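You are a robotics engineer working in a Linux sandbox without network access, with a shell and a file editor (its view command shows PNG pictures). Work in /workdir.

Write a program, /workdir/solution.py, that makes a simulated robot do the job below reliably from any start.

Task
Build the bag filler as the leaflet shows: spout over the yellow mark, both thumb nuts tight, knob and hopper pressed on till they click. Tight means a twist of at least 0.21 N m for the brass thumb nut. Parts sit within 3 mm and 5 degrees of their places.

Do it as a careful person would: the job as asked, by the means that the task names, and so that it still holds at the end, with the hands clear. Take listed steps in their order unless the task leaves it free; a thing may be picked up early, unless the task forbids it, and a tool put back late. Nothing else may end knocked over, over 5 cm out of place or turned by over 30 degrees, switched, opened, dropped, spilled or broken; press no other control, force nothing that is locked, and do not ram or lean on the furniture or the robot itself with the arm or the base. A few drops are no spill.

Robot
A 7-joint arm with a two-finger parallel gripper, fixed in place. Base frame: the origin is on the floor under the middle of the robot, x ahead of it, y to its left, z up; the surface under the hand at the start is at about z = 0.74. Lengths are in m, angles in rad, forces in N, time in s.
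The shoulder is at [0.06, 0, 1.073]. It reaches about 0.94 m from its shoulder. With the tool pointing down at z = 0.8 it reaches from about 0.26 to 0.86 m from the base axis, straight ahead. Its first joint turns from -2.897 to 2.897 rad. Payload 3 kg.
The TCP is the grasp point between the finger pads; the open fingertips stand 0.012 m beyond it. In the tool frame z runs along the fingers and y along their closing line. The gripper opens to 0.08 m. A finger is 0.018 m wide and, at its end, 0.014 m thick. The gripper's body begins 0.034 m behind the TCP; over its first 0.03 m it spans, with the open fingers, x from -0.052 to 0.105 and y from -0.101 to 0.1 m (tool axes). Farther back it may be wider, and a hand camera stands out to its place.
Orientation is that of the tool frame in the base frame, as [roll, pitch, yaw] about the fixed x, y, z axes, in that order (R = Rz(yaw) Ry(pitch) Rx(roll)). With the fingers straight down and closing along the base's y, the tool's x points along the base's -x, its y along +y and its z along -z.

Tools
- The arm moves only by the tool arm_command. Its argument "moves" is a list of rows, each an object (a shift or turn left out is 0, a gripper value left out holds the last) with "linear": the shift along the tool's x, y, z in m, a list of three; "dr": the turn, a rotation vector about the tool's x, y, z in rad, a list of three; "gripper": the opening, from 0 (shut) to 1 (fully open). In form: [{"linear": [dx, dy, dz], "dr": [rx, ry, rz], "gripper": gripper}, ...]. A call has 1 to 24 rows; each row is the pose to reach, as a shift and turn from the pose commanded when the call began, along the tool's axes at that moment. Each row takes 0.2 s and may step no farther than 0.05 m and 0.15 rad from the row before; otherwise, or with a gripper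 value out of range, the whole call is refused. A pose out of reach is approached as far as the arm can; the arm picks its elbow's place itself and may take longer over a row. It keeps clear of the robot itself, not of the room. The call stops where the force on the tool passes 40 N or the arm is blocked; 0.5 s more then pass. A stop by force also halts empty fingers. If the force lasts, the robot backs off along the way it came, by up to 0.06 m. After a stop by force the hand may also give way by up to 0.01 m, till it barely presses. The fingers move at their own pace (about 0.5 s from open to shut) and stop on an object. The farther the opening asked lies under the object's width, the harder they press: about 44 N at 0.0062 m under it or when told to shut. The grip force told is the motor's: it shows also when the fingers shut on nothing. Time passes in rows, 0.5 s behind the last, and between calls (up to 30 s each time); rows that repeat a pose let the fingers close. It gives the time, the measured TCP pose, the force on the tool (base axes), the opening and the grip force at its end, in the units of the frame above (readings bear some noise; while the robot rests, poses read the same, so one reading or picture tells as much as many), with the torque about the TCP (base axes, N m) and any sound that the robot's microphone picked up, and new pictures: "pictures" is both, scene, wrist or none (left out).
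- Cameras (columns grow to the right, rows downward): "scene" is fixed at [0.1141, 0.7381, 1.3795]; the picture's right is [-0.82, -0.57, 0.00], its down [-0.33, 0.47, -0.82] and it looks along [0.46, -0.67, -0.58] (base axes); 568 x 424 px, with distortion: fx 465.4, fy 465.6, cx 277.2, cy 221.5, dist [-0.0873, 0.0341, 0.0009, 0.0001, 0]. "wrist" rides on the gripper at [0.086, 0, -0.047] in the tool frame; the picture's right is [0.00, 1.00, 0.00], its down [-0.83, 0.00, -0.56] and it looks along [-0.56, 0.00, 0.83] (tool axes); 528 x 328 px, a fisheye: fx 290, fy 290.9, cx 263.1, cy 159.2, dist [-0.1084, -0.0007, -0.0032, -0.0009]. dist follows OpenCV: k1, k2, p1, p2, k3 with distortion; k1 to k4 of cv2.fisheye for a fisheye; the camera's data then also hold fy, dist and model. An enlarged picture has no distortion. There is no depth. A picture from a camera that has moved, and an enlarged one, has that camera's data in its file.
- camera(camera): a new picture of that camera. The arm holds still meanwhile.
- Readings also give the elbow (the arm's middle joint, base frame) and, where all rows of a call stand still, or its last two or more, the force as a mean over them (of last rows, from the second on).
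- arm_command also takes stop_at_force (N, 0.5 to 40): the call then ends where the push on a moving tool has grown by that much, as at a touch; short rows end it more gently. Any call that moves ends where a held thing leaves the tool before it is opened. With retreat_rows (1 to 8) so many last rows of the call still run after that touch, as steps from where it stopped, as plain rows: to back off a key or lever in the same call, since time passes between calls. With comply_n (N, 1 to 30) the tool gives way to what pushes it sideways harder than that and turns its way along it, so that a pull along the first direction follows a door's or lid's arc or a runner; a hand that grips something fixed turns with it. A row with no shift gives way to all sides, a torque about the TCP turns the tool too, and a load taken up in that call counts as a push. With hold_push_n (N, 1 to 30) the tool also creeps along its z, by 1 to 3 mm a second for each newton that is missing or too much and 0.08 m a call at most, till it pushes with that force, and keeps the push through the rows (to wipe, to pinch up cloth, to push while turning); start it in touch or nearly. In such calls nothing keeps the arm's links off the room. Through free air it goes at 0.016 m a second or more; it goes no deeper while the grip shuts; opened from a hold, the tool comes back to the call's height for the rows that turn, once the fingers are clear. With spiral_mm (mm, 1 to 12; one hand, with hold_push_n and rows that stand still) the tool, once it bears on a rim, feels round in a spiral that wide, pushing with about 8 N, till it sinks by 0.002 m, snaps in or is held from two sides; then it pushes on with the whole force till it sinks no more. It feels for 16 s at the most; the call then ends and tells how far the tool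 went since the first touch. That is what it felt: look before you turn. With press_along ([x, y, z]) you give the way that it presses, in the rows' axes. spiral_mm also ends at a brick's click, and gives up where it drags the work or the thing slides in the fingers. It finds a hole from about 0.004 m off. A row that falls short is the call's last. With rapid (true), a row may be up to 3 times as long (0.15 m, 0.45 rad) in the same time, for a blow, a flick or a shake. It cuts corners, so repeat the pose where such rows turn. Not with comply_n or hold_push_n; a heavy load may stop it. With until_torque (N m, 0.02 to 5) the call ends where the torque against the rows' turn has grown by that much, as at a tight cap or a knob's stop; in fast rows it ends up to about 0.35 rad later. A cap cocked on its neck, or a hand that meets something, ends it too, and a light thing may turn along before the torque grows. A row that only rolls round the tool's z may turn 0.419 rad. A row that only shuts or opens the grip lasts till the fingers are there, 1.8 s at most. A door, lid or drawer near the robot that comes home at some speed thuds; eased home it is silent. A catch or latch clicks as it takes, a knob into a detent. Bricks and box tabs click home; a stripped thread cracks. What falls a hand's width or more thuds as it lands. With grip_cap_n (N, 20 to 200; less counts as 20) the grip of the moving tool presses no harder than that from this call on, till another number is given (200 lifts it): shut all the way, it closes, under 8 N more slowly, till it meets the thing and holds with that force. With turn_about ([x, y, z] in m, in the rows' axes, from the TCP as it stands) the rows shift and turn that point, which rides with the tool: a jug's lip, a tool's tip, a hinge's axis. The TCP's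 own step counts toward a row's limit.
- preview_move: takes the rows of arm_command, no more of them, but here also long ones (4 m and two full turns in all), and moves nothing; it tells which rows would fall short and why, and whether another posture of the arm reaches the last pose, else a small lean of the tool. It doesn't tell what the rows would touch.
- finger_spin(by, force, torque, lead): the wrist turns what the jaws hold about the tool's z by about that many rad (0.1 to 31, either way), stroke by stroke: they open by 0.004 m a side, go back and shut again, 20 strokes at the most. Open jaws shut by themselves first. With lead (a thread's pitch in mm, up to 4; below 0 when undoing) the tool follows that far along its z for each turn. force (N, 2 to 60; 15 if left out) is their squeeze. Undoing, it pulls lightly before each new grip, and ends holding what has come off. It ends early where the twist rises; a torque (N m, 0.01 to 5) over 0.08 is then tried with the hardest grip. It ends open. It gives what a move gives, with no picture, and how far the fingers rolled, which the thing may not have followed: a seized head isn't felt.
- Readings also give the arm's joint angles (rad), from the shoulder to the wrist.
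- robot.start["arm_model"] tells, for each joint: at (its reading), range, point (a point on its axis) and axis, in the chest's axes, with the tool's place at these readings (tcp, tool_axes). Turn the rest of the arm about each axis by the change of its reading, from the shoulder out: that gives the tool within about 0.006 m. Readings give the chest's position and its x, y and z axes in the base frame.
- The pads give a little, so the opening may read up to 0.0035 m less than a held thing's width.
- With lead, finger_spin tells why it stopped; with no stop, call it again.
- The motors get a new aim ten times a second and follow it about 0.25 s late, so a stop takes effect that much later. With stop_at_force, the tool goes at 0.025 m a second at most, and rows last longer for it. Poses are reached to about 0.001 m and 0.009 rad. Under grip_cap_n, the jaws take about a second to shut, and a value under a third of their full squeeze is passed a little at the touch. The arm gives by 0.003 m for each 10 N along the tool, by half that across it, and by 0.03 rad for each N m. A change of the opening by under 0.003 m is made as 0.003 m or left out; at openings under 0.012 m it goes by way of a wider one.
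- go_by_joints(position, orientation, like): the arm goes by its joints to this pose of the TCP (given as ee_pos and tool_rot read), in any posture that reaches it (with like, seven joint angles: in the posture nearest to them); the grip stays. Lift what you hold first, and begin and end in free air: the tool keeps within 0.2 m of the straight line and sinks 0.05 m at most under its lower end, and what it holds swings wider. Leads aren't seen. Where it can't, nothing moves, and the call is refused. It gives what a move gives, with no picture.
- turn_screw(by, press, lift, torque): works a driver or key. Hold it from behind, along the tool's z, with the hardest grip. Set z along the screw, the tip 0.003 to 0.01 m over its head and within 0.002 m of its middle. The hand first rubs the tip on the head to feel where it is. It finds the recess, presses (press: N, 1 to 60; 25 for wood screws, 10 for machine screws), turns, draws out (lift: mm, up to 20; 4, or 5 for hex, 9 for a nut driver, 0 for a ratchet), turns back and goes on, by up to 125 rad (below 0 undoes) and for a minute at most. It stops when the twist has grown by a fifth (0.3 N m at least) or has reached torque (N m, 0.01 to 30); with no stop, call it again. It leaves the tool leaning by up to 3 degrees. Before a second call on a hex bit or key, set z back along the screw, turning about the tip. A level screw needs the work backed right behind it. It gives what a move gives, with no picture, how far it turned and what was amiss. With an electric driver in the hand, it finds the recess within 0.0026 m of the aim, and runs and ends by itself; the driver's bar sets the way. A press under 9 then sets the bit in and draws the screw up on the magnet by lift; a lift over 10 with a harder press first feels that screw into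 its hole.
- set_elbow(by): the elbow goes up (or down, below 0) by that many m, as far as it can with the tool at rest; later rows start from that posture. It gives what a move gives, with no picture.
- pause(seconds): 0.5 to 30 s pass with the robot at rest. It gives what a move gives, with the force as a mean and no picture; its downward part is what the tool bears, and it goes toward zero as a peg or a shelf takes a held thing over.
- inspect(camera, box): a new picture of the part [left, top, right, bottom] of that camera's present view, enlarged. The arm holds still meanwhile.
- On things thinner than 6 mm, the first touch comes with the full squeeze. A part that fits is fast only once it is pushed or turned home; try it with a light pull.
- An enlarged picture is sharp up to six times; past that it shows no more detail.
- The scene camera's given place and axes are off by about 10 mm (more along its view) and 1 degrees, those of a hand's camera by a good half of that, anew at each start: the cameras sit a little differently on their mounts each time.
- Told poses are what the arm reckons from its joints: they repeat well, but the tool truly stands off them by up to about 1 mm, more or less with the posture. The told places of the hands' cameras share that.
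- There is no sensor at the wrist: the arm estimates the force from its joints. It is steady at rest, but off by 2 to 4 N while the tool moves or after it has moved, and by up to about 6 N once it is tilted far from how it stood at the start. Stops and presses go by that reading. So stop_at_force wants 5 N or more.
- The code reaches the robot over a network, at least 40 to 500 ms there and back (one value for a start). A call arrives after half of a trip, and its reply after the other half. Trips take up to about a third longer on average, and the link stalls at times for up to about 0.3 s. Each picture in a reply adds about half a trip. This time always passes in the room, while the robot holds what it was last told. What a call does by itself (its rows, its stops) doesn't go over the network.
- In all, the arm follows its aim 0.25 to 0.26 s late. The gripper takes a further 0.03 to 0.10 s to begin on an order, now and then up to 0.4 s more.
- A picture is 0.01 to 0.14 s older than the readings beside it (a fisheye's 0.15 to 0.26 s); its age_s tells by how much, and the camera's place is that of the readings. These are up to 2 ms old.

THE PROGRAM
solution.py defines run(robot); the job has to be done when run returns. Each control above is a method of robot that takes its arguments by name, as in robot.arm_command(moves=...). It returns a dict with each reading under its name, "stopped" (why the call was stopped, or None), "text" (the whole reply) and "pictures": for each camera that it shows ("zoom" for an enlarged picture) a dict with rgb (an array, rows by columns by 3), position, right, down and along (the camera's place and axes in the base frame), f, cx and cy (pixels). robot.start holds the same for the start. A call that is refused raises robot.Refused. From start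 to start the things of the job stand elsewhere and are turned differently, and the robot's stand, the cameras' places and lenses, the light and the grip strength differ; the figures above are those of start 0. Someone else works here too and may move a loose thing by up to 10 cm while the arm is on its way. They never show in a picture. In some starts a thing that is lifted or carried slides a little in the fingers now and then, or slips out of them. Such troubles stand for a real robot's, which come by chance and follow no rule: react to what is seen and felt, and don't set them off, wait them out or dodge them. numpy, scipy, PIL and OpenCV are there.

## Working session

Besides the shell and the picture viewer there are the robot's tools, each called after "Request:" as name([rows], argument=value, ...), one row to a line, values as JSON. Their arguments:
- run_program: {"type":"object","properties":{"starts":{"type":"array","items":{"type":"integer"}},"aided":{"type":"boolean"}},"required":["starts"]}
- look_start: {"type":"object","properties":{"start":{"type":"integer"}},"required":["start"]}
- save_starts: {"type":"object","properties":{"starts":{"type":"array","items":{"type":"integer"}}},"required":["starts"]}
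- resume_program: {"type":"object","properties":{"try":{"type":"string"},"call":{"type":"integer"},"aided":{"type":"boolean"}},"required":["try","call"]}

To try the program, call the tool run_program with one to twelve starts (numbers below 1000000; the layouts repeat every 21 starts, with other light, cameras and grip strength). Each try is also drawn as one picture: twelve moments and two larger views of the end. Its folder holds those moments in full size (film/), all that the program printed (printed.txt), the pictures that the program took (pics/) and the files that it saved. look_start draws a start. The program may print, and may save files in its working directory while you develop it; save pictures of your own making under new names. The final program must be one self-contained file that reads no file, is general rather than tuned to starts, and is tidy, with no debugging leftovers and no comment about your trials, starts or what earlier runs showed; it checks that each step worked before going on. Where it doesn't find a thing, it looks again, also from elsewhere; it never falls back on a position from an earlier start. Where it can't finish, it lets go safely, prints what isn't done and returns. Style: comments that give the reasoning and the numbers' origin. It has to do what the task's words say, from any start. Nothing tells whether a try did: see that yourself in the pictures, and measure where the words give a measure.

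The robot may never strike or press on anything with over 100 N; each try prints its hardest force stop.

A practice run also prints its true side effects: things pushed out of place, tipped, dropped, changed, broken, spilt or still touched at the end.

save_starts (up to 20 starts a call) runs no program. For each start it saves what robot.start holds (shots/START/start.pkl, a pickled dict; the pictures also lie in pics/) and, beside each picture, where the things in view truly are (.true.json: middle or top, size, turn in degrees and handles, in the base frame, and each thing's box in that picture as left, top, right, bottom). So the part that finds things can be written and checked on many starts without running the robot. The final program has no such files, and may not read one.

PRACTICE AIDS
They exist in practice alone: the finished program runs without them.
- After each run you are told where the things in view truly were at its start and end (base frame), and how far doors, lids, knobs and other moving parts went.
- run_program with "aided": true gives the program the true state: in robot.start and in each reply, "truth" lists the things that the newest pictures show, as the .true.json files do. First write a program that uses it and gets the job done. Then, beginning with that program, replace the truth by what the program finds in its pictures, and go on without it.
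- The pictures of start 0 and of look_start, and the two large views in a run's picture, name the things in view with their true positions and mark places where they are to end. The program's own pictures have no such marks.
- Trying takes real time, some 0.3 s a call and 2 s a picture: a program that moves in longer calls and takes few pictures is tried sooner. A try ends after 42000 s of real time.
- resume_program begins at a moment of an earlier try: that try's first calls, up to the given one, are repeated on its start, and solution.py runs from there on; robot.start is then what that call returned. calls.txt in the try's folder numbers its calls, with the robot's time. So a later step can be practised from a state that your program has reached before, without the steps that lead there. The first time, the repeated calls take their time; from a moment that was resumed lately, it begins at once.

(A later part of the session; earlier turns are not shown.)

```bash
cd /workdir; cat src/20_vision.py
```

```text
# ---------------------------------------------------------------------------------------------
# Pictures, and fitting a shape to their edges
# ---------------------------------------------------------------------------------------------

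class View:
    """A picture with its lens and the pose of its camera (x right, y down, z along)."""

    DIRECTIONS = 12   # edge directions told apart by the coarse search

    def __init__(self, picture):
        self.rgb = np.asarray(picture["rgb"], np.float32)
        self.size = np.array(self.rgb.shape[1::-1])
        self.focal = np.array([picture["f"], picture.get("fy", picture["f"])])
        self.centre = np.array([picture["cx"], picture["cy"]])
        self.model = picture.get("model")
        self.dist = np.asarray(picture.get("dist", ()), float)
        axes = np.column_stack([picture["right"], picture["down"], picture["along"]])
        self.told = pose(picture["position"], Rotation.from_matrix(axes).as_matrix())
        self.pose = self.told
        self.usable = np.ones(self.rgb.shape[:2], np.uint8)   # 0 where the hand is in the way
        self._slopes = self._planes = None

    def pixels(self, local):
        """Where points given in the camera's frame show."""
        flat = local[..., :2] / np.maximum(local[..., 2:], 1e-4)
        if self.model == "fisheye":
            radius = np.linalg.norm(flat, axis=-1, keepdims=True) + 1e-9
            angle = np.arctan(radius)
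            flat = flat / radius * angle * np.polyval([*self.dist[::-1], 1], np.minimum(angle, 1.3) ** 2)
        elif self.model:
            square = np.minimum((flat ** 2).sum(-1, keepdims=True), 1.0)
            flat = flat * (1 + self.dist[0] * square + self.dist[1] * square ** 2)
        return flat * self.focal + self.centre

    def project(self, points):
        return self.pixels(carry(inv(self.pose), points))

    def shows(self, pixels, border=3):
        inside = np.all((pixels >= border) & (pixels <= self.size - 1 - border), axis=-1)
        column, row = np.moveaxis(np.clip(pixels, 0, self.size - 1).astype(int), -1, 0)
        return inside & (self.usable[row, column] > 0)

    def cover(self, local):
        """Marks the outline of these points (camera's frame) as hidden."""
        outline = cv2.convexHull(np.clip(self.pixels(local), -4000, 4000).astype(np.int32))
        cv2.fillConvexPoly(self.usable, outline, 0)

    def slopes(self):
        """Gradients of lightness and of two colour differences, as shares of the local lightness.

        Colour counts extra: bare metal mirrors the wood's lightness, and shadows have no colour.
        """
        if self._slopes is None:
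            red, green, blue = np.moveaxis(self.rgb, -1, 0)
            light = (red + green + blue) / 3
            local = cv2.GaussianBlur(light, (0, 0), 8) + 20
            layers = [cv2.GaussianBlur(layer, (0, 0), blur)
                      for layer, blur in ((light, 1.0), (red - green, 1.4), (green - blue, 1.4))]
            self._slopes = [np.dstack([cv2.Sobel(layer, cv2.CV_32F, *axis) / (8 * local) for layer in layers])
                            for axis in ((1, 0), (0, 1))]
        return self._slopes

    def planes(self):
        """For each direction, how surely (0 to 1) an edge with that normal runs through each pixel."""
        if self._planes is None:
            gx, gy = self.slopes()
            total = (gx * gx + gy * gy).sum(-1) + 1e-12
            strength = np.sqrt(total)
            sure = strength / (strength + FAINT_EDGE) * (strength > FAINT_EDGE / 3) * self.usable
            self._planes = []
            for angle in np.arange(self.DIRECTIONS) * np.pi / self.DIRECTIONS:
                share = ((gx * np.cos(angle) + gy * np.sin(angle)) ** 2).sum(-1) / total
                self._planes.append((sure * share ** 4).astype(np.float32))
        return self._planes


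FAINT_EDGE = 0.02   # change of lightness per pixel at a faint edge; wood grain stays under half of it


def sample(image, pixels):
    pixels = np.asarray(pixels, np.float32)
    grid = pixels if pixels.ndim == 3 else pixels[None]
    values = cv2.remap(image, grid[..., 0], grid[..., 1], cv2.INTER_LINEAR, borderMode=cv2.BORDER_REPLICATE)
    return values if pixels.ndim == 3 else values[0]


def outline(view, shape, place, others=()):
    """The shape's edge points that the view sees, and the edges' normals in the picture."""
    points, directions = shape.edges((inv(place) @ view.pose)[:3, 3])
    pixels = view.project(carry(place, points))
    along = unit(view.project(carry(place, points + directions * 1e-4)) - pixels)
    seen = view.shows(pixels)
    for other in others:
        seen[seen] = ~other.shape.hides(carry(inv(other.pose) @ place, points[seen]),
                                        (inv(other.pose) @ view.pose)[:3, 3])
    return points[seen], np.c_[-along[:, 1], along[:, 0]][seen]


def search(views, shape, guess, spread, others, frame):
    """The pose within +-spread (shifts and turns in the frame's axes) that meets most edges.

    The range is halved again and again; cells are rated on edges widened by the cell's size in
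    pixels, so the right cell never rates low, and only the best few hundred are kept.
    """
    tracks = []
    for view in views:
        points, normals = outline(view, shape, guess, others)
        if len(points):
            every = len(points) // 120 + 1
            bins = np.rint(np.arctan2(normals[:, 1], normals[:, 0]) / np.pi * View.DIRECTIONS).astype(int)
            tracks.append((view, points[::every], bins[::every] % View.DIRECTIONS))
    if not tracks:
        return guess

    def pixels(view, points, cells):
        local = inv(view.pose) @ frame @ nudge(cells) @ inv(frame) @ guess
        return view.pixels(points @ local[:, :3, :3].transpose(0, 2, 1) + local[:, None, :3, 3])

    probes = np.vstack([np.zeros(6), np.eye(6) * 1e-4])
    gain = np.max([np.abs(p[1:] - p[0]).max(2).mean(1) / 1e-4 for p in (pixels(v, q, probes) for v, q, _ in tracks)], 0)

    def rate(cells, slack):
        total = np.zeros(len(cells))
        for view, points, bins in tracks:
            kernel = np.ones((2 * int(slack) + 1,) * 2, np.uint8)
            planes = np.array([cv2.dilate(plane, kernel) for plane in view.planes()])
            at = np.clip(np.rint(pixels(view, points, cells)), 0, view.size - 1).astype(int)
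            total += planes[bins, at[..., 1], at[..., 0]].sum(1)
        return total

    cells, half = np.zeros((1, 6)), np.array(spread, float)
    while (half * gain).max() > 0.8:
        if len(cells) >= 3000:
            cells = cells[np.argsort(-rate(cells, np.linalg.norm(half * gain) + 0.5))[:400]]
        axis = np.argmax(half * gain)
        half[axis] /= 2
        step = np.eye(6)[axis] * half[axis]
        cells = np.vstack([cells - step, cells + step])
    return frame @ nudge(cells[np.argmax(rate(cells, 1))]) @ inv(frame) @ guess


def nearest_edges(view, pixels, normals, reach):
    """Offset along each normal to the strongest near edge, and how sure that edge is (0 to 1)."""
    offsets = np.arange(-reach - 0.5, reach + 0.51, 0.5)
    line = pixels[:, None] + offsets[:, None] * normals[:, None]
    along = np.c_[normals[:, 1], -normals[:, 0]][:, None]
    gx, gy = (sum(sample(g, line + side * along) for side in (-1.5, 0, 1.5)) / 3 for g in view.slopes())
    strength = np.linalg.norm(gx * normals[:, None, :1] + gy * normals[:, None, 1:], axis=-1)
    whole = np.sqrt((gx * gx + gy * gy).sum(-1))
    before, here, after = strength[:, :-2], strength[:, 1:-1], strength[:, 2:]
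    peaks = here * (here >= before) * (here > after) * (here > 0.85 * whole[:, 1:-1])
    best = np.argmax(peaks * np.exp(-(offsets[1:-1] / reach) ** 2), axis=1)
    rows = np.arange(len(best))
    a, b, c = before[rows, best], here[rows, best], after[rows, best]
    fine = np.clip((a - c) / (2 * np.minimum(a - 2 * b + c, -1e-9)), -0.5, 0.5)
    return offsets[1:-1][best] + 0.5 * fine, np.clip(peaks[rows, best] / FAINT_EDGE * 2 - 0.6, 0, 1)


def refine(views, shape, start, guess, sigma, others, frame):
    """Least-squares fit to the nearest edges, held to the guess within sigma.

    Returns the pose and its support: the share of the shape's visible edges that were found.
    """
    sigma = np.maximum(np.array(sigma, float), 1e-7)
    local = inv(frame) @ guess
    state = as_six(inv(frame) @ start @ inv(local))
    support = 0.0
    for reach in (5, 4, 3, 2.5, 2):
        probes = frame @ nudge(state + np.vstack([np.zeros(6), np.eye(6) * 1e-5])) @ local
        place = probes[0]
        slopes, errors, sure = [], [], []
        for view in views:
            points, normals = outline(view, shape, place, others)
            if len(points):
                pixels = np.array([view.project(carry(probe, points)) for probe in probes])
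                offset, found = nearest_edges(view, pixels[0], normals, reach)
                slopes.append(((pixels[1:] - pixels[0]) * normals).sum(-1).T / 1e-5)
                errors.append(offset)
                sure.append(found)
        if sum(map(len, errors)) < 12:
            return place, 0.0
        slopes, errors, sure = np.vstack(slopes), np.concatenate(errors), np.concatenate(sure)
        step = np.zeros(6)
        for _ in range(4):
            # Neighbouring edge points err alike, so each counts as if it were 2 pixels uncertain.
            weight = sure / (1 + ((errors - slopes @ step) / (0.4 * reach)) ** 2) / 2 ** 2
            step = np.linalg.solve(slopes.T * weight @ slopes + np.diag(sigma ** -2.0),
                                   slopes.T * weight @ errors - state / sigma ** 2)
        state = state + step
        support = float(np.mean(sure * (np.abs(errors - slopes @ step) < 1.6)))
    return frame @ nudge(state) @ local, support


def fit(views, shape, guess, spread, sigma=None, others=(), frame=None):
    frame = guess if frame is None else frame
    start = search(views, shape, guess, spread, others, frame)
    return refine(views, shape, start, guess, spread if sigma is None else sigma, others, frame)


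def spans(x=0.0, y=0.0, z=0.0, roll=0.0, pitch=0.0, yaw=0.0):
    """Ranges for a fit, from mm and degrees."""
    return np.r_[np.array([x, y, z]) * MM, np.radians([roll, pitch, yaw])]


def calibrate(views, base):
    """The true camera pose relative to the told one, and the base's pose, from views of the mark.

    The mark is first fitted in each view alone. Its corners then tie the views together.
    """
    mark = SHAPES["mark"]
    corners = mark.corners[::2]
    sightings = []
    for view in views:
        found, support = fit([view], mark, base @ MARK_ON_BASE, spans(25, 25, 16, yaw=5), spans(25, 25, 16, 3, 3, 5))
        if support > 0.6:
            sightings.append((view, view.project(carry(found, corners))))
    if len(sightings) < 0.7 * len(views):
        return None

    def solution(x):
        return nudge(x[:6]), base @ level(x[6], x[7], 0, x[8])

    def errors(x):
        mount, place = solution(x)
        # Told poses scatter by about 0.2 mm, so errors are taken in that unit at the mark.
        misses = []
        for view, seen in sightings:
            local = carry(inv(view.told @ mount) @ place @ MARK_ON_BASE, corners)
            misses.append((view.pixels(local) - seen) * local[:, 2:] / view.focal / (0.2 * MM))
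        return np.r_[np.ravel(misses), x[:3] / (5 * MM), x[3:6] / 0.015]

    result = least_squares(errors, np.zeros(9), loss="soft_l1", f_scale=2, x_scale=0.01)
    return (*solution(result.x), float(np.sqrt(np.median(result.fun ** 2))) * 0.2 * MM)
```

```bash
cd /workdir; cat src/30_survey.py src/40_arm.py
```

```text
# ---------------------------------------------------------------------------------------------
# The survey: finding things in a set of pictures from above
# ---------------------------------------------------------------------------------------------

# Colours as logarithms of red/green, blue/green and green, less those of the table's wood, which
# takes out the light's tint and strength; then how far each may stray.
GREY, GREEN = ((-0.1, 0.2, 0.15), (0.1, 0.09, 0.35)), ((-0.8, -0.13, -0.1), (0.25, 0.2, 0.5))
YELLOW = ((0.1, -0.85, 0), (0.15, 0.3, 0.6))

# A part's colour, the height (mm) of its most telling level cut, and the bore in that cut.
Look = namedtuple("Look", "colour spread cut bore")
LOOKS = {
    "mark": Look(*YELLOW, 0, 0),
    "base": Look(*GREY, 13.5, 0),
    "long sleeve": Look(*GREY, 94.5, 4.5),
    "short sleeve": Look((-0.08, 0.16, -0.95), (0.2, 0.22, 0.3), 26.5, 0),
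    "bed": Look((-0.09, 0.19, 0.5), (0.1, 0.1, 0.25), 9.5, 0),
    "spout": Look(*GREY, 39.4, 16),
    "slide": Look(*GREEN, 19, 0),
    "top plate": Look((-0.15, 0.28, -0.45), (0.1, 0.11, 0.25), 9.5, 0),
    "nut": Look(*YELLOW, 15.5, 4),
    "knob": Look((0.95, 0.1, -0.8), (0.3, 0.25, 0.5), 21, 0),
    "hopper": Look((-0.07, 0.16, 0.1), (0.1, 0.08, 0.3), 77.5, 0),
    "lid": Look(*GREEN, 9.5, 0),
}
PLATES = ("bed", "top plate", "slide")


def log_colour(rgb):
    red, green, blue = np.moveaxis(np.log(rgb + 4), -1, 0)
    return np.stack([red - green, blue - green, green], -1)


def wood_colour(views):
    """The median of all wood-like pixels: yellowish, unlike floor, walls and parts."""
    colours = np.vstack([log_colour(view.rgb[::6, ::6]).reshape(-1, 3) for view in views])
    return np.median(colours[(np.abs(colours[:, 0] - 0.09) < 0.13) & (np.abs(colours[:, 1] + 0.3) < 0.17)], axis=0)


def likeness(view, kind, wood):
    """For each pixel, how much it looks like the part, from 0 to 1."""
    look = LOOKS[kind]
    off = (log_colour(cv2.GaussianBlur(view.rgb, (0, 0), 1)) - wood - look.colour) / look.spread
    return np.exp(-0.5 * (off ** 2).sum(-1)).astype(np.float32)


def doubled(gx, gy):
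    """Gradients with their angles doubled, so that an edge counts the same from both sides."""
    return np.dstack([gx * gx - gy * gy, 2 * gx * gy])


class Survey:
    """Lays the views over each other on level planes: only what lies in a plane coincides there."""

    CELL = 2 * MM

    def __init__(self, views):
        self.views = views
        self.wood = wood_colour(views)
        reach = np.vstack([self.footprint(view, TABLE) for view in views]).clip([-0.2, -1.05], 1.1)
        self.origin = reach.min(0)
        self.size = (np.ptp(reach, axis=0) / self.CELL).astype(int)

    @staticmethod
    def footprint(view, z):
        """The view's corners on a plane, cut off where the sight gets too flat to be of use."""
        corners = (np.array([[0, 0], [1, 0], [1, 1], [0, 1]]) * view.size - view.centre) / view.focal
        rays = np.c_[corners, np.ones(4)] @ view.pose[:3, :3].T
        return view.pose[:2, 3] + rays[:, :2] * (view.pose[2, 3] - z) / np.maximum(-rays[:, 2:], 0.55)

    def layers(self, images, z):
        """For each view: a window of the grid, its image laid on the plane there, and where it sees."""
        for view, image in zip(self.views, images):
            cells = (self.footprint(view, z) - self.origin) / self.CELL
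            low, high = (np.clip(c, 0, self.size).astype(int) for c in (cells.min(0), cells.max(0)))
            if np.all(high > low):
                corner = self.origin + low * self.CELL
                plane = np.array([[self.CELL, 0, corner[0]], [0, self.CELL, corner[1]], [0, 0, z], [0, 0, 1]])
                lens = np.array([[view.focal[0], 0, view.centre[0]], [0, view.focal[1], view.centre[1]], [0, 0, 1]])
                laid, seen = (cv2.warpPerspective(source, lens @ (inv(view.pose) @ plane)[:3], tuple(high - low),
                                                  flags=cv2.WARP_INVERSE_MAP | mode, borderMode=border)
                              for source, mode, border in ((image, cv2.INTER_LINEAR, cv2.BORDER_REPLICATE),
                                                           (view.usable, cv2.INTER_NEAREST, cv2.BORDER_CONSTANT)))
                yield np.s_[low[1]:high[1], low[0]:high[0]], laid, seen.astype(np.float32)

    def evidence(self, images, z):
        """The mean likeness on a plane, and the mean direction of its edges."""
        total = np.zeros((*self.size[::-1], 4), np.float32)
        for window, laid, seen in self.layers(images, z):
            edges = sum(doubled(*(cv2.Sobel(laid[..., k], cv2.CV_32F, *axis) / 8 for axis in ((1, 0), (0, 1))))
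                        for k in (1, 2))
            edges /= np.hypot(edges[..., :1], edges[..., 1:]) + 0.03 ** 2
            total[window] += np.dstack([laid[..., 0], edges, np.ones_like(seen)]) * seen[..., None]
        return np.moveaxis(total[..., :3] / (total[..., 3:] + 0.2), -1, 0)

    def candidates(self, kind, rests, count):
        """The likeliest poses of a part that rests in one of these ways, each with its score."""
        shape, look = SHAPES[kind], LOOKS[kind]
        images = [np.dstack([likeness(view, kind, self.wood), cv2.GaussianBlur(log_colour(view.rgb), (0, 0), 1)[..., 1:]])
                  for view in self.views]
        half = int(np.linalg.norm(shape.high - shape.low) / 2 / self.CELL) + 8
        grid = np.dstack(np.meshgrid(*[np.arange(-half, half + 1) * self.CELL] * 2))
        best, which = np.full(self.size[::-1], -1, np.float32), np.zeros(self.size[::-1], int)
        placed = []
        for rest in rests:
            upright = rest[2, 2] > 0.9
            z = carry(rest, [0, 0, look.cut * MM] if upright else shape.middle)[2]
            colour, *edges = self.evidence(images, z)
            is_round = abs(rest[2, 2]) > 0.9 and kind not in PLATES + ("mark", "base")
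            for yaw in [0] if is_round else np.radians(np.arange(0, 360, 6 if upright else 15)):
                place = turn(z=yaw) @ rest
                local = carry(inv(place), np.dstack([grid, np.full(grid.shape[:2], z)]))
                inside = shape.holds(local, 0.2 * MM)
                grown = ndimage.distance_transform_edt(~inside)
                around = (grown > 1.2) & (grown < 4)
                inside &= np.hypot(local[..., 0], local[..., 1]) >= look.bore * MM * upright
                score = cv2.filter2D(colour, -1, inside / inside.sum() - 0.6 * around / around.sum())
                if is_round:
                    rim = doubled(*np.gradient(ndimage.gaussian_filter(inside * 1.0, 0.7))[::-1])
                    rim /= np.hypot(rim[..., 0], rim[..., 1]).sum()
                    score = 0.6 * (score + sum(cv2.filter2D(edges[k], -1, rim[..., k]) for k in (0, 1)))
                which[score > best] = len(placed)
                best = np.maximum(best, score)
                placed.append(place)
        found = []
        for _ in range(count):
            row, column = np.unravel_index(np.argmax(best), best.shape)
            found.append((shift(*self.origin + np.array([column, row]) * self.CELL) @ placed[which[row, column]],
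                          float(best[row, column])))
            cv2.circle(best, (int(column), int(row)), 8, -1, -1)
        return found

    def best_views(self, point, count):
        """The views that look down on the point most steeply."""
        views = [view for view in self.views if view.shows(view.project(point), 12)]
        return sorted(views, key=lambda view: unit(point - view.pose[:3, 3])[2])[:count]

    def surfaces(self):
        """Points on all that has edges or print, found where the views agree best along each sight."""
        images = []
        for view in self.views:
            light = log_colour(view.rgb)
            light = light[..., 2] - 0.5 * light[..., 1]
            images.append(cv2.GaussianBlur(light, (0, 0), 1.5) - cv2.GaussianBlur(light, (0, 0), 5))
        heights = TABLE + np.arange(-4, 280, 4) * MM
        sights, best, depth = [], [], []
        for view in self.views:
            pixels = np.dstack(np.meshgrid(*(np.arange(2, n, 4) for n in view.size)))
            rays = np.dstack([(pixels - view.centre) / view.focal, np.ones(pixels.shape[:2])]) @ view.pose[:3, :3].T
            sights.append(rays / np.minimum(rays[..., 2:], -0.01))
            best.append(np.where(view.shows(pixels), 0.0, np.inf))
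            depth.append(np.zeros(pixels.shape[:2]))
        for z in heights:
            sums, squares, count = np.zeros((3, *self.size[::-1]), np.float32)
            for window, laid, seen in self.layers(images, z):
                sums[window] += laid * seen
                squares[window] += laid * laid * seen
                count[window] += seen
            # The mean correlation of all pairs of views; the 0.006 is about the pictures' grain.
            shared, whole = (cv2.blur(a, (5, 5)) for a in (sums * sums - squares, (count - 1) * (squares + count * 0.006 ** 2)))
            agreement = shared / (whole + 1e-9) * (1 - 0.5 / np.maximum(count, 1))
            # Wood grain along the camera's way agrees at any height, so the table gets a head start.
            agreement += 0.25 * (abs(z - TABLE) < 5 * MM) * (agreement > 0.4)
            for view, sight, top, found in zip(self.views, sights, best, depth):
                cells = (view.pose[:2, 3] + sight[..., :2] * (z - view.pose[2, 3]) - self.origin) / self.CELL
                value = sample(agreement, cells)
                found[value > top] = z
                np.maximum(top, value, out=top)
        clouds = [(view.pose[:3, 3] + sight * (found - view.pose[2, 3])[..., None])[(top > 0.6) & (found > 0)]
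                  for view, sight, top, found in zip(self.views, sights, best, depth)]
        points = np.vstack(clouds)
        witnesses = sum(np.isfinite(cKDTree(cloud).query(points, distance_upper_bound=4 * MM)[0]) for cloud in clouds if len(cloud))
        return points[witnesses >= 3]


def clutter_of(points, things):
    """The points above the table that are on none of the known things, one per 5 mm cube."""
    points = points[points[:, 2] > TABLE + 6 * MM]
    points = points[np.unique(np.rint(points / (5 * MM)), axis=0, return_index=True)[1]]
    known = cKDTree(np.vstack([thing.points() for thing in things]))
    points = points[known.query(points)[0] > 15 * MM]
    return points[cKDTree(points).query(points, 6)[0][:, -1] < 10 * MM]


def rests(kind, lying):
    """The ways that a part can rest: on the table, or on a plate or board about 10 mm thick."""
    if not lying:
        return [shift(z=TABLE + height) for height in ((0,) if kind in PLATES else (0, 10 * MM))]
    return [shift(z=TABLE + 10 * MM) @ turn(y=np.pi / 2) @ shift(*-SHAPES[kind].middle)]


def identify(survey, kind, count, known, lying=False):
    """The best candidates, each fitted to the edges in its own views: (thing, score), best first."""
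    shape = SHAPES[kind]
    found = []
    for place, score in survey.candidates(kind, rests(kind, lying), count + 3):
        tries = []
        for guess in (place, place @ turn(z=np.pi)) if kind == "bed" else (place,):
            middle = carry(guess, shape.middle)
            views = survey.best_views(carry(guess, shape.middle * [1, 1, 2]), 4)
            turns = 6 if kind in PLATES else 15 if lying else 0
            others = [thing for thing in known if apart(thing.pose, guess) < 0.25]
            tries.append(fit(views, shape, guess, spans(6, 6, 7, yaw=turns), others=others, frame=shift(*middle)))
        place, support = max(tries, key=lambda pair: pair[1])
        found.append((Thing(kind, place), score, support))
    return found

# ---------------------------------------------------------------------------------------------
# The arm
# ---------------------------------------------------------------------------------------------

# Link lengths, as they follow from the joint axes in robot.start["arm_model"].
SHOULDER = np.array([0.06, 0, 1.073])
UPPER_ARM, FOREARM, WRIST_OFFSET, HAND_LENGTH = 0.3266, 0.3928, 0.088, 0.207
FOREARM_BEND = 0.211       # joint 5's axis dips this much under the line from elbow to wrist
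FULL_STRETCH = 0.714       # shoulder to wrist, with the elbow still a little bent
LAST_JOINT = (-0.785, 2.862)   # middle and half width of joint 7's range
FULL_OPENING = 80 * MM

Posture = namedtuple("Posture", "stretch joint6 joint7 links")


def posture(tool):
    """About how the arm stands, its elbow up; links are the middles of balls round the wrist."""
    along = tool[:3, 2]
    hub = tool[:3, 3] - HAND_LENGTH * along
    outward = unit((hub - SHOULDER) * [1, 1, 0])
    offset = unit(outward - (outward @ along) * along)
    wrist = hub - WRIST_OFFSET * offset
    stretch = np.linalg.norm(wrist - SHOULDER)
    cosine = (FOREARM ** 2 + stretch ** 2 - UPPER_ARM ** 2) / (2 * FOREARM * stretch)
    rise = np.arcsin((wrist - SHOULDER)[2] / stretch) - np.arccos(min(cosine, 1)) - FOREARM_BEND
    forearm = outward * np.cos(rise) + [0, 0, np.sin(rise)]
    left = np.cross(offset, along)
    joint7 = np.arctan2(tool[:3, 1] @ offset, -tool[:3, 0] @ offset)
    # The forearm joins the wrist from the left, where it stands out by 0.13 m.
    links = [hub, wrist - 0.01 * left, wrist + 0.035 * left, wrist + 0.08 * left, wrist + 0.06 * left - 0.1 * forearm]
    return Posture(stretch, np.arctan2(forearm @ offset, forearm @ along),
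                   LAST_JOINT[0] + wrap(joint7 - LAST_JOINT[0]), np.array(links))


def reachable(tool):
    """The margins on the joints' ranges leave room for the arm's own choice of elbow."""
    arm = posture(tool)
    return (0.24 < arm.stretch < FULL_STRETCH and -0.3 < arm.joint6 < 2.8
            and abs(arm.joint7 - LAST_JOINT[0]) < LAST_JOINT[1] - 0.2)


def azimuth(position):
    return np.arctan2(position[1], position[0] - SHOULDER[0])


def drawn_in(tool):
    """The pose, moved towards the shoulder if the arm would be overstretched."""
    while posture(tool).stretch > FULL_STRETCH:
        tool = shift(*-2 * MM * unit((tool[:3, 3] - SHOULDER) * [1, 1, 0])) @ tool
    return tool


def swing(start, end, height):
    """The level way between two hand poses: round the shoulder, turning as joint 7 allows."""
    def polar(tool):
        angle = azimuth(tool[:3, 3])
        joint7 = posture(tool).joint7
        twist = joint7 + wrap(angle - yaw_of(tool) - joint7)
        return np.array([np.linalg.norm(tool[:2, 3] - SHOULDER[:2]), angle, twist, pitch_of(tool)])

    a, b = polar(start), polar(end)
    length = np.hypot(b[0] - a[0], max(a[0], b[0]) * (b[1] - a[1]))
    count = int(max(length / 0.04, np.hypot(b[1] - b[2] - a[1] + a[2], b[3] - a[3]) / 0.13)) + 2
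    return [hand_pose((SHOULDER[0] + radius * np.cos(angle), radius * np.sin(angle), height), angle - twist, pitch)
            for radius, angle, twist, pitch in np.linspace(a, b, count)]


def finger_boxes(opening):
    """The finger on the +y side, tip and root, as (low, high) in the tool's frame."""
    return np.array([[(-9, 0, -6), (9, 16, 12)], [(-11, 0, -34), (11, 28, -6)]]) * MM + [0, opening / 2, 0]


# The gripper's body; the narrow camera and the box opposite it; the flange with its handle.
BODY_BOXES = np.array([[(-32, -101, -160), (32, 101, -34)], [(-52, -22, -160), (105, 22, -34)],
                       [(-65, -101, -200), (65, 101, -100)]]) * MM
LINK_RADIUS = 0.056


def box_corners(boxes):
    """Corners of the boxes and of their mirror images across the closing line's middle."""
    corners = np.array([c for low, high in boxes for c in itertools.product(*zip(low, high))])
    return np.vstack([corners, corners * [1, -1, 1]])


def gap(tool, boxes, points):
    """Least distance from the points to the boxes and their mirror images; below 0 inside."""
    if not len(points):
        return np.inf
    local = carry(inv(tool), points)
    local[:, 1] = np.abs(local[:, 1])
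    beyond = np.maximum(boxes[:, None, 0] - local, local - boxes[:, None, 1])
    return (np.linalg.norm(np.maximum(beyond, 0), axis=-1) + np.minimum(beyond.max(-1), 0)).min()


def body_gap(tool, points):
    """Room round the gripper's body, the camera and the wrist, the table included."""
    links = posture(tool).links
    return min(gap(tool, BODY_BOXES, points), carry(tool, box_corners(BODY_BOXES))[:, 2].min() - TABLE,
               np.linalg.norm(points - links[:, None], axis=-1).min(initial=np.inf) - LINK_RADIUS,
               links[:, 2].min() - TABLE - LINK_RADIUS)


class Arm:
    """Moves, grips and takes pictures. `pose` is measured; `aim` is what rows are relative to."""

    def __init__(self, robot):
        self.robot = robot
        self.note(robot.start)
        self.aim = self.pose
        self.lens = View(robot.start["pictures"]["wrist"])
        self.told_mount = inv(self.pose) @ self.lens.told
        self.mount_error = np.eye(4)

    @property
    def mount(self):
        return self.told_mount @ self.mount_error

    def note(self, reply):
        self.reply = reply
        self.pose = pose(reply["ee_pos"], Rotation.from_euler("xyz", reply["tool_rot"]).as_matrix())
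        self.width = reply["width"]

    def follow(self, poses, rest=0, **options):
        """Runs through the poses, then stands still for some rows. False if the arm stopped early."""
        poses = poses + poses[-1:] * rest
        for first in range(0, len(poses), 21):
            batch = poses[first:first + 21]
            rows = [as_six(inv(self.aim) @ target).tolist() for target in batch]
            self.note(self.robot.arm_command(moves=[{"linear": row[:3], "dr": row[3:]} for row in rows], **options))
            if self.reply["stopped"] or "out of reach" in self.reply["text"]:
                self.aim = self.pose
                return False
            self.aim = batch[-1]
        return True

    def move(self, target, step=0.045, rest=0, **options):
        return self.follow(line(self.aim, target, step), rest, **options)

    def settle(self, target):
        """In free air: takes out what the joints' friction left over, about 0.5 mm and 4 mrad."""
        for _ in range(3):
            error = as_six(inv(self.pose) @ target)
            if np.linalg.norm(error[:3]) < 0.35 * MM and np.linalg.norm(error[3:]) < 0.003:
                break
            self.aim = self.pose
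            self.move(target, rest=1)
        self.aim = target

    def fingers(self, opening, **options):
        row = {"gripper": float(np.clip(opening / FULL_OPENING, 0, 1))}
        self.note(self.robot.arm_command(moves=[row] * 2, **options))

    def view_from(self, tool, view=None):
        """The view as the calibrated camera has it at this tool pose, the fingers masked out."""
        if view is None:
            view = self.lens
            view.pose = tool @ self.mount
        view.usable[:] = 1
        boxes = finger_boxes(self.width) + np.array([[-2], [2]]) * MM
        for corners in box_corners(boxes).reshape(-1, 8, 3):
            view.cover(carry(inv(self.mount), corners))
        return view

    def picture(self, points=None, box=None):
        """An enlarged picture of the points. Past four times, edges only get softer."""
        if box is None:
            pixels = np.clip(self.view_from(self.pose).project(points), 0, self.lens.size)
            half = np.maximum((pixels.max(0) - pixels.min(0)) / 2, 66)
            middle = np.clip((pixels.max(0) + pixels.min(0)) / 2, half, self.lens.size - half)
            box = np.r_[middle - half, middle + half].astype(int).tolist()
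        view = View(self.robot.inspect(camera="wrist", box=box)["pictures"]["zoom"])
        view.pose = view.told @ self.mount_error
        return self.view_from(self.pose, view)
```

```bash
cd /workdir; cat src/50_plan.py src/60_job.py
```

```text
# ---------------------------------------------------------------------------------------------
# Choosing a grasp that suits both ends of a move
# ---------------------------------------------------------------------------------------------

# Width between the pads, and the places for the TCP in the part's frame (mm), the best first.
# The fingertips reach 12 mm farther. Parts that go on beside a rod's tip are gripped high, so
# that the palm stays over the tip; the hopper is wider than the jaws and is pinched by its wall.
Grip = namedtuple("Grip", "width spots")
GRIPS = {
    "long sleeve": Grip(20, [(0, 0, 93)]),
    "short sleeve": Grip(20, [(0, 0, 27), (0, 0, 22)]),
    "bed": Grip(56, [(x, 0, 13.5) for x in (0, -20, 20, -35, 35, -50, 50, -65, 65)]),
    "top plate": Grip(52, [(x, 0, 13.5) for x in (0, -20, 20, -35, 35, -50, 50, -65, 65)]),
    "spout": Grip(41, [(0, 0, 42)]),
    "slide": Grip(44, [(-8, 0, 27), (-30, 0, 27)]),
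    "nut": Grip(30, [(0, 0, 17)]),
    "knob": Grip(27, [(0, 0, 23)]),
    "hopper": Grip(3, [(0, 43.5, 73), (0, -43.5, 73)]),
    "lid": Grip(24, [(0, 0, 27)]),
}
LEAST_ROOM = 2.5 * MM      # twice the error of a measured place
AMPLE_ROOM = 15 * MM
PLAY = 5 * MM              # between each pad and the part on the way down

Plan = namedtuple("Plan", "cost pick opening place drop")


def symmetries(kind):
    """The turns of a part that leave it as it is."""
    count = {"bed": 1, "slide": 1, "top plate": 2}.get(kind, 24)
    return [turn(z=angle) for angle in np.arange(count) * 2 * np.pi / count]


def grasps(kind):
    """Tool poses in the part's frame, each with how awkward it is, the plainest first."""
    found = [(abs(pitch) / 20 + 0.15 * rank, hand_pose(np.array(spot) * MM, yaw, np.radians(pitch)))
             for rank, spot in enumerate(GRIPS[kind].spots)
             for yaw in ((0, np.pi) if kind in PLATES else (0,))
             for pitch in range(-75, 76, 5)]
    return sorted(found, key=lambda pair: pair[0])


def strain(tool, opening, obstacles):
    """How tight a hand pose is: 0 with ample room all round. Also the room that it lacks."""
    body, fingers = body_gap(tool, obstacles), gap(tool, finger_boxes(opening), obstacles)
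    arm = posture(tool)
    cost = (2 * max(0, 1 - body / AMPLE_ROOM) ** 2 + max(0, 1 - fingers / (AMPLE_ROOM / 2)) ** 2
            + 0.02 * (arm.joint7 - LAST_JOINT[0]) ** 2 + max(0, arm.stretch - 0.68) * 10)
    return cost, LEAST_ROOM - min(body, fingers)


def best_pick(part, grasp, obstacles):
    options, own = [], part.points()
    ends = [np.eye(4), shift(z=part.shape.height) @ turn(y=np.pi)] if "sleeve" in part.kind else [np.eye(4)]
    for same in (end @ spin for end in ends for spin in symmetries(part.kind)):
        tool = part.pose @ same @ grasp
        if abs(tool[2, 1]) > 0.05 or tool[2, 2] > -0.6:
            continue
        # A leaning fingertip's corner reaches lower, so it grips that much higher.
        tips = carry(tool, box_corners(finger_boxes(0)))[:, 2].min()
        raised = max(0, own[:, 2].min() + 1.5 * MM - tips)
        tool = lifted(tool, raised)
        if raised > 7 * MM or not reachable(tool) or gap(tool, BODY_BOXES, own) < LEAST_ROOM:
            continue
        for play in (PLAY, PLAY / 2):
            opening = GRIPS[part.kind].width * MM + 2 * play
            cost, lack = strain(tool, opening, obstacles)
            if lack <= 0:
                options.append((cost + (play < PLAY), tool, opening, inv(part.pose @ same) @ tool))
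                break
    return min(options, key=lambda option: option[0], default=None)


def best_place(kind, grasp, goal, obstacles, most_drop):
    """Where the hand finds no room at the seat, it lets go higher and the part slides home."""
    options = []
    for same in symmetries(kind):
        tool, drop = goal @ same @ grasp, 0.0
        while drop <= most_drop and reachable(lifted(tool, drop)):
            cost, lack = strain(lifted(tool, drop), GRIPS[kind].width * MM + PLAY, obstacles)
            if lack <= 0:
                options.append((cost + drop / 0.02, tool, drop))
                break
            drop += lack + 0.5 * MM
    return min(options, key=lambda option: option[0], default=None)


def plan_move(part, goal, at_part, at_goal, most_drop=0.0, square=False):
    """The easiest way to take the part to the goal in one grasp, or None.

    With square, the tool has to stand on the part's axis.
    """
    best, best_awkward = None, 0.0
    for awkward, grasp in grasps(part.kind):
        if (best and awkward >= min(best.cost, best_awkward + 0.8)) or (square and awkward):
            break
        pick = best_pick(part, grasp, at_part)
        place = pick and best_place(part.kind, pick[3], goal, at_goal, most_drop)
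        if place and not (best and best.cost <= awkward + pick[0] + place[0]):
            best, best_awkward = Plan(awkward + pick[0] + place[0], *pick[1:3], *place[1:]), awkward
    return best


# The leaflet's steps. Each part sits on a host at a seat, and meets it `entry` above that seat.
Step = namedtuple("Step", "kind host seat entry most_drop")
STEPS = [Step(kind, host, shift(x, y, z * MM), entry * MM, most_drop * MM) for kind, host, x, y, z, entry, most_drop in (
    ("long sleeve", "base", -ROD_X, 0, 14, 160, 50), ("long sleeve", "base", ROD_X, 0, 14, 160, 50),
    ("bed", "base", 0, 0, 109, 65, 26),
    ("spout", "bed", MARK_X, 0, -30, 40, 26),
    ("short sleeve", "base", -ROD_X, 0, 119, 55, 20), ("short sleeve", "base", ROD_X, 0, 119, 55, 20),
    ("slide", "bed", 0, 0, 10, 6, 3),
    ("top plate", "base", 0, 0, 146, 28, 0),
    ("nut", "base", -ROD_X, 0, 156, 18, 0), ("nut", "base", ROD_X, 0, 156, 18, 0),
    ("knob", "slide", *PIN, 20, 12, 0),
    ("hopper", "top plate", 0, 0, 2, 8, 0),
    ("lid", "hopper", 0, 0, 72, 6, 0))]

# ---------------------------------------------------------------------------------------------
# The job
# ---------------------------------------------------------------------------------------------

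CRUISE = TABLE + ROD_TOP + 18 * MM   # nothing hangs lower than this on the way
GUARD = 8                            # N; the force reading is off by up to 4 N on the move


class Trouble(Exception):
    """A step did not go as planned."""


class Job:
    def __init__(self, robot):
        self.robot = robot
        self.arm = Arm(robot)
        self.loose = []                   # parts still to be mounted
        self.built = []                   # the base and all that is on it
        self.clutter = np.zeros((0, 3))   # points on everything else
        self.table = None                 # outline of the table top, as far as it has been seen
        self.held = self.grasp = None     # the part in the fingers, and the tool's pose in its frame

    # ----- Getting about -----

    def things(self, without=None):
        return [thing for thing in self.loose + self.built if thing not in (without, self.held)]

    def obstacles(self, near, without=None, radius=0.3):
        points = np.vstack([self.clutter] + [thing.points() for thing in self.things(without)])
        return points[np.linalg.norm(points[:, :2] - near[:2, 3], axis=1) < radius]

    def load_boxes(self):
        """Boxes round the fingers and what they hold."""
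        boxes = list(finger_boxes(self.arm.width))
        if self.held:
            points = carry(inv(self.grasp), self.held.shape.cloud)
            points = np.vstack([points, points * [1, -1, 1]])
            boxes.append([points.min(0), points.max(0)])
        return np.array(boxes)

    def room(self, tool):
        points = self.obstacles(tool)
        return min(body_gap(tool, points), gap(tool, self.load_boxes(), points))

    def travel(self, target):
        """Straight up, over everything, and straight down to the target."""
        start = self.arm.aim
        stations = [start, target]
        if apart(start, target) > 0.03 or np.linalg.norm(as_six(inv(start) @ target)[3:]) > 0.15:
            corners = box_corners(np.vstack([self.load_boxes(), BODY_BOXES]))
            lowest = min(carry(tool, corners)[:, 2].min() for tool in swing(start, target, 0))
            height = max(CRUISE - lowest, min(start[2, 3], target[2, 3]))
            while height < 1.15 and any(self.room(drawn_in(tool)) < AMPLE_ROOM for tool in swing(start, target, height)):
                height += 0.02
            way = swing(start, target, 0)
            heights = np.linspace(max(height, start[2, 3]), max(height, target[2, 3]), len(way))
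            stations[1:1] = [lifted(tool, z) for tool, z in zip(way, heights)]
        path = [drawn_in(tool) for a, b in zip(stations, stations[1:]) for tool in line(a, b)]
        path = [tool for a, b in zip([start] + path, path) for tool in line(a, b, 0.049)]
        if not self.arm.follow(path, rest=2):
            raise Trouble(f"the arm stopped on its way ({self.arm.reply['stopped']})")

    # ----- Looking -----

    def occluders(self, thing, tool):
        others = [other for other in self.things(thing) if apart(other.pose, thing.pose) < 0.25]
        if self.held and self.held is not thing:
            others.append(Thing(self.held.kind, tool @ inv(self.grasp)))
        return others

    def viewpoint(self, thing, like, slant, distance):
        """A free pose, much like the given one, that shows the thing `slant` off the tool's axis."""
        sight = np.array([-np.sin(slant), 0, np.cos(slant)]) * distance + self.arm.mount[:3, 3]
        options = [(0.15 * abs(twist) + 0.5 * abs(pitch - pitch_of(like)),
                    hand_pose(thing.middle(), yaw_of(like) + twist, pitch) @ shift(*-sight * farther))
                   for twist in np.arange(-6, 6) * np.pi / 6 for farther in (1, 1.3)
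                   for pitch in (pitch_of(like), -0.3, 0, 0.3, 0.6)]
        best, least = None, np.inf
        for cost, tool in sorted(options, key=lambda option: option[0]):
            if cost >= least:
                break
            if reachable(tool) and self.room(tool) > AMPLE_ROOM:
                view = self.arm.view_from(tool)
                seen = len(outline(view, thing.shape, thing.pose, self.occluders(thing, tool))[0])
                cost += 2 * (1 - seen / len(thing.shape.edges((inv(thing.pose) @ view.pose)[:3, 3])[0]))
                if cost < least:
                    best, least = tool, cost
        if best is None:
            raise Trouble(f"there is no view of the {thing.kind}")
        return best

    def picture_of(self, thing, margin=10 * MM):
        corners = thing.shape.corners + np.sign(thing.shape.corners - thing.shape.middle) * margin
        return self.arm.picture(carry(thing.pose, corners))

    def measure(self, thing, views, across, up=0.0, degrees=0.0):
        """Fits a standing or lying thing within so many mm and degrees; returns pose and support."""
        if thing.kind not in PLATES + ("base",) and thing.pose[2, 2] > 0.9:
            degrees = 0
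        return fit(views, thing.shape, thing.pose, spans(across, across, up, yaw=degrees),
                   others=self.occluders(thing, self.arm.pose), frame=shift(*thing.middle()))

    def measure_in_hand(self):
        """The pads centre the part and square it up; it can still slide and tip between them."""
        part = self.held
        part.pose = self.arm.pose @ inv(self.grasp)
        found, support = fit([self.picture_of(part)], part.shape, part.pose, spans(4, 0.5, 4, pitch=4),
                             frame=self.arm.pose)
        print("   in hand", np.round(as_six(inv(self.arm.pose) @ found @ self.grasp) * 1e3, 1), round(support, 2))
        return inv(found) @ self.arm.pose, support

    # ----- Picking and setting down -----

    def inspect_part(self, part):
        """A first close look, from steeply above."""
        like = hand_pose((0, 0, 0), yaw_of(self.arm.aim) + azimuth(part.pose[:3, 3]) - azimuth(self.arm.aim[:3, 3]))
        self.travel(self.viewpoint(part, like, 0.3, 0.18 + 0.6 * np.ptp(part.shape.cloud, axis=0).max()))
        view = self.picture_of(part, 20 * MM)
        found, support = self.measure(part, [view], 10, degrees=5)
        print("   look", np.round((found - part.pose)[:3, 3] * 1e3, 1), round(support, 2))
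        part.pose = found
        return view

    def pick(self, part, plan, first_view):
        """Returns the plan's place, which stays as planned."""
        arm = self.arm
        rise = part.points()[:, 2].max() + 35 * MM - plan.pick[2, 3]
        grasp = inv(part.pose) @ plan.pick
        arm.fingers(plan.opening)
        self.travel(lifted(plan.pick, rise))
        found, support = self.measure(part, [self.picture_of(part)], 3, degrees=1.5)
        print("   hover", np.round((found - part.pose)[:3, 3] * 1e3, 1), round(support, 2))
        part.pose = found
        tool = part.pose @ grasp
        arm.settle(lifted(tool, rise))
        if not arm.move(tool, 5 * MM, rest=1, stop_at_force=GUARD):
            print("   stopped", arm.reply["stopped"], np.round(as_six(inv(tool) @ arm.pose) * 1e3, 1))
        arm.fingers(0, grip_cap_n=30 if part.kind == "hopper" else 200)
        print("   grip", arm.width, arm.reply["gripper_force"], arm.reply["force"], np.round(as_six(inv(tool) @ arm.pose) * 1e3, 1))
        self.held, self.grasp = part, grasp
        arm.move(drawn_in(lifted(tool, 40 * MM)), 10 * MM)
        self.measure_in_hand()

    def let_go(self):
        part, arm = self.held, self.arm
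        arm.fingers(GRIPS[part.kind].width * MM + PLAY + 2 * MM)
        self.held = None

    def stage(self, part, view, step, goal):
        """Sets the part down where it can be gripped as its step needs."""
        points = self.obstacles(part.pose, part, 2.0)
        tree = cKDTree(points[:, :2])
        spots = []
        for radius, angle in itertools.product(np.arange(0.42, 0.7, 0.025), np.arange(-1.6, 1.6, 0.05)):
            for twist in (0, np.pi / 2) if part.kind in PLATES else (0,):
                angle += 0
                place = level(SHOULDER[0] + radius * np.cos(angle), radius * np.sin(angle), TABLE, angle + twist)
                outline_points = carry(place, part.shape.cloud[::7])[:, :2]
                if all(cv2.pointPolygonTest(self.table, tuple(c), False) > 0 for c in carry(place, part.shape.corners)[:, :2]):
                    free = tree.query(outline_points)[0].min()
                    if free > 20 * MM:
                        spots.append((apart(place, part.pose) - 5 * min(free, 0.1), place))
        for _, place in sorted(spots, key=lambda spot: spot[0])[:40:4]:
            at_place = self.obstacles(place, part)
            if plan_move(Thing(part.kind, place), goal, at_place, self.obstacles(goal, part), step.most_drop, part.kind == "nut"):
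                plan = plan_move(part, place, self.obstacles(part.pose, part), at_place, 2 * MM)
                if plan:
                    break
        else:
            raise Trouble(f"there is no way to grip the {part.kind}")
        print("   stage at", np.round(place[:3, 3], 3), round(np.degrees(pitch_of(plan.pick))))
        self.pick(part, plan, view)
        self.travel(lifted(plan.place, 30 * MM))
        self.arm.move(lifted(plan.place, plan.drop), 3 * MM, stop_at_force=GUARD)
        part.pose = plan.place @ inv(self.grasp)
        part.pose = level(*part.pose[:2, 3], TABLE, yaw_of(part.pose))
        self.let_go()
        self.arm.move(lifted(self.arm.aim, 40 * MM), 10 * MM)

    # ----- Mounting -----

    def mount(self, step):
        arm = self.arm
        host = next(thing for thing in self.built if thing.kind == step.host)
        part = min((thing for thing in self.loose if thing.kind == step.kind), key=lambda thing: apart(thing.pose, host.pose))
        goal = host.pose @ step.seat
        for _ in range(2):
            view = self.inspect_part(part)
            plan = plan_move(part, goal, self.obstacles(part.pose, part), self.obstacles(goal, part), step.most_drop, part.kind == "nut")
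            if plan:
                break
            self.stage(part, view, step, goal)
        print("   plan", round(plan.cost, 1), round(np.degrees(pitch_of(plan.pick))), round(plan.drop * 1e3))
        self.pick(part, plan, view)
        seat = inv(host.pose) @ plan.place @ inv(self.grasp)

        def tool_at(height):
            return lifted(host.pose @ seat, height) @ self.grasp

        self.travel(self.viewpoint(host, plan.place, 0.5, 0.25))
        found, support = self.measure(host, [self.picture_of(host)], 3, degrees=1.5)
        print("   host", np.round(as_six(inv(host.pose) @ found) * 1e3, 1), round(support, 2))
        host.pose = found
        self.travel(tool_at(step.entry + 25 * MM))
        grasp, support = self.measure_in_hand()
        arm.picture(carry(host.pose @ seat, [[0.02, 0.02, step.entry], [-0.02, -0.02, step.entry]]))
        arm.move(tool_at(step.entry + 5 * MM), 10 * MM, rest=1)
        arm.settle(tool_at(step.entry + 5 * MM))
        end = plan.drop or -MM
        if arm.move(tool_at(max(step.entry - 6 * MM, end)), 1.5 * MM, stop_at_force=GUARD):
            arm.move(tool_at(end), 4 * MM, stop_at_force=GUARD)
        print("   down", arm.reply["stopped"], np.round((arm.pose - tool_at(0))[:3, 3] * 1e3, 1), arm.reply["force"], extra(arm.reply))
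        if part.kind == "nut":
            for _ in range(6):
                arm.note(self.robot.finger_spin(by=31, force=15, torque=0.3, lead=THREAD_PITCH))
                arm.aim = arm.pose
                print("   spin", np.round((arm.pose - tool_at(0))[:3, 3] * 1e3, 1), arm.width, extra(arm.reply))
                if (arm.pose - tool_at(0))[2, 3] < 1.5 * MM:
                    break
        if part.kind in ("knob", "hopper"):
            arm.move(tool_at(-12 * MM), 1.5 * MM, stop_at_force=30 if part.kind == "knob" else 12)
            print("   press", np.round((arm.pose - tool_at(0))[:3, 3] * 1e3, 1), arm.reply["force"], extra(arm.reply))
        self.let_go()
        part.pose = host.pose @ step.seat
        self.loose.remove(part)
        self.built.append(part)
        arm.move(lifted(arm.aim, 40 * MM), 10 * MM)
        if part.kind == "hopper":
            self.check(part)
            top = hand_pose(carry(part.pose, [0, 0, part.shape.height + 12 * MM]), yaw_of(plan.place))
            arm.fingers(73 * MM)
            self.travel(lifted(top, 15 * MM))
            arm.move(lifted(top, -14 * MM), 1.5 * MM, stop_at_force=35)
            print("   press", np.round((arm.pose - top)[:3, 3] * 1e3, 1), arm.reply["force"], extra(arm.reply))
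            arm.move(lifted(arm.aim, 40 * MM), 10 * MM)
        self.check(part)

    def check(self, part):
        self.travel(self.viewpoint(part, self.arm.aim, 0.6, 0.15 + 0.6 * np.ptp(part.shape.cloud, axis=0).max()))
        found, support = self.measure(part, [self.picture_of(part)], 3, 4, 2)
        print("   check", np.round(as_six(inv(part.pose) @ found) * 1e3, 1), round(support, 2))
        if part.kind in ("bed", "slide", "top plate", "hopper"):
            part.pose = self.measure(part, [self.picture_of(part)], 3, 0, 2)[0]

    def calibrate(self, base):
        views = []
        mark = Thing("mark", base @ MARK_ON_BASE)
        for twist, pitch, height, back in ((0, 0.3, 0.28, 0), (0, 0, 0.2, 0.05), (-1.5, 0, 0.2, 0.03), (-1.5, 0, 0.34, 0.03),
                                           (0, -0.2, 0.25, 0.12), (1.5, 0, 0.2, 0.03), (1.5, 0, 0.34, 0.03), (3, 0, 0.2, 0),
                                           (3, 0, 0.32, 0)):
            yaw = azimuth(mark.pose[:3, 3]) + twist
            self.travel(hand_pose(carry(level(*mark.pose[:3, 3], yaw), [-back, 0, height]), yaw, pitch))
            views.append(self.picture_of(mark, 25 * MM))
        self.arm.mount_error, base, scatter = calibrate(views, base)
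        print("cal", np.round(as_six(self.arm.mount_error) * 1e3, 1), round(scatter * 1e3, 2))
        return base
```

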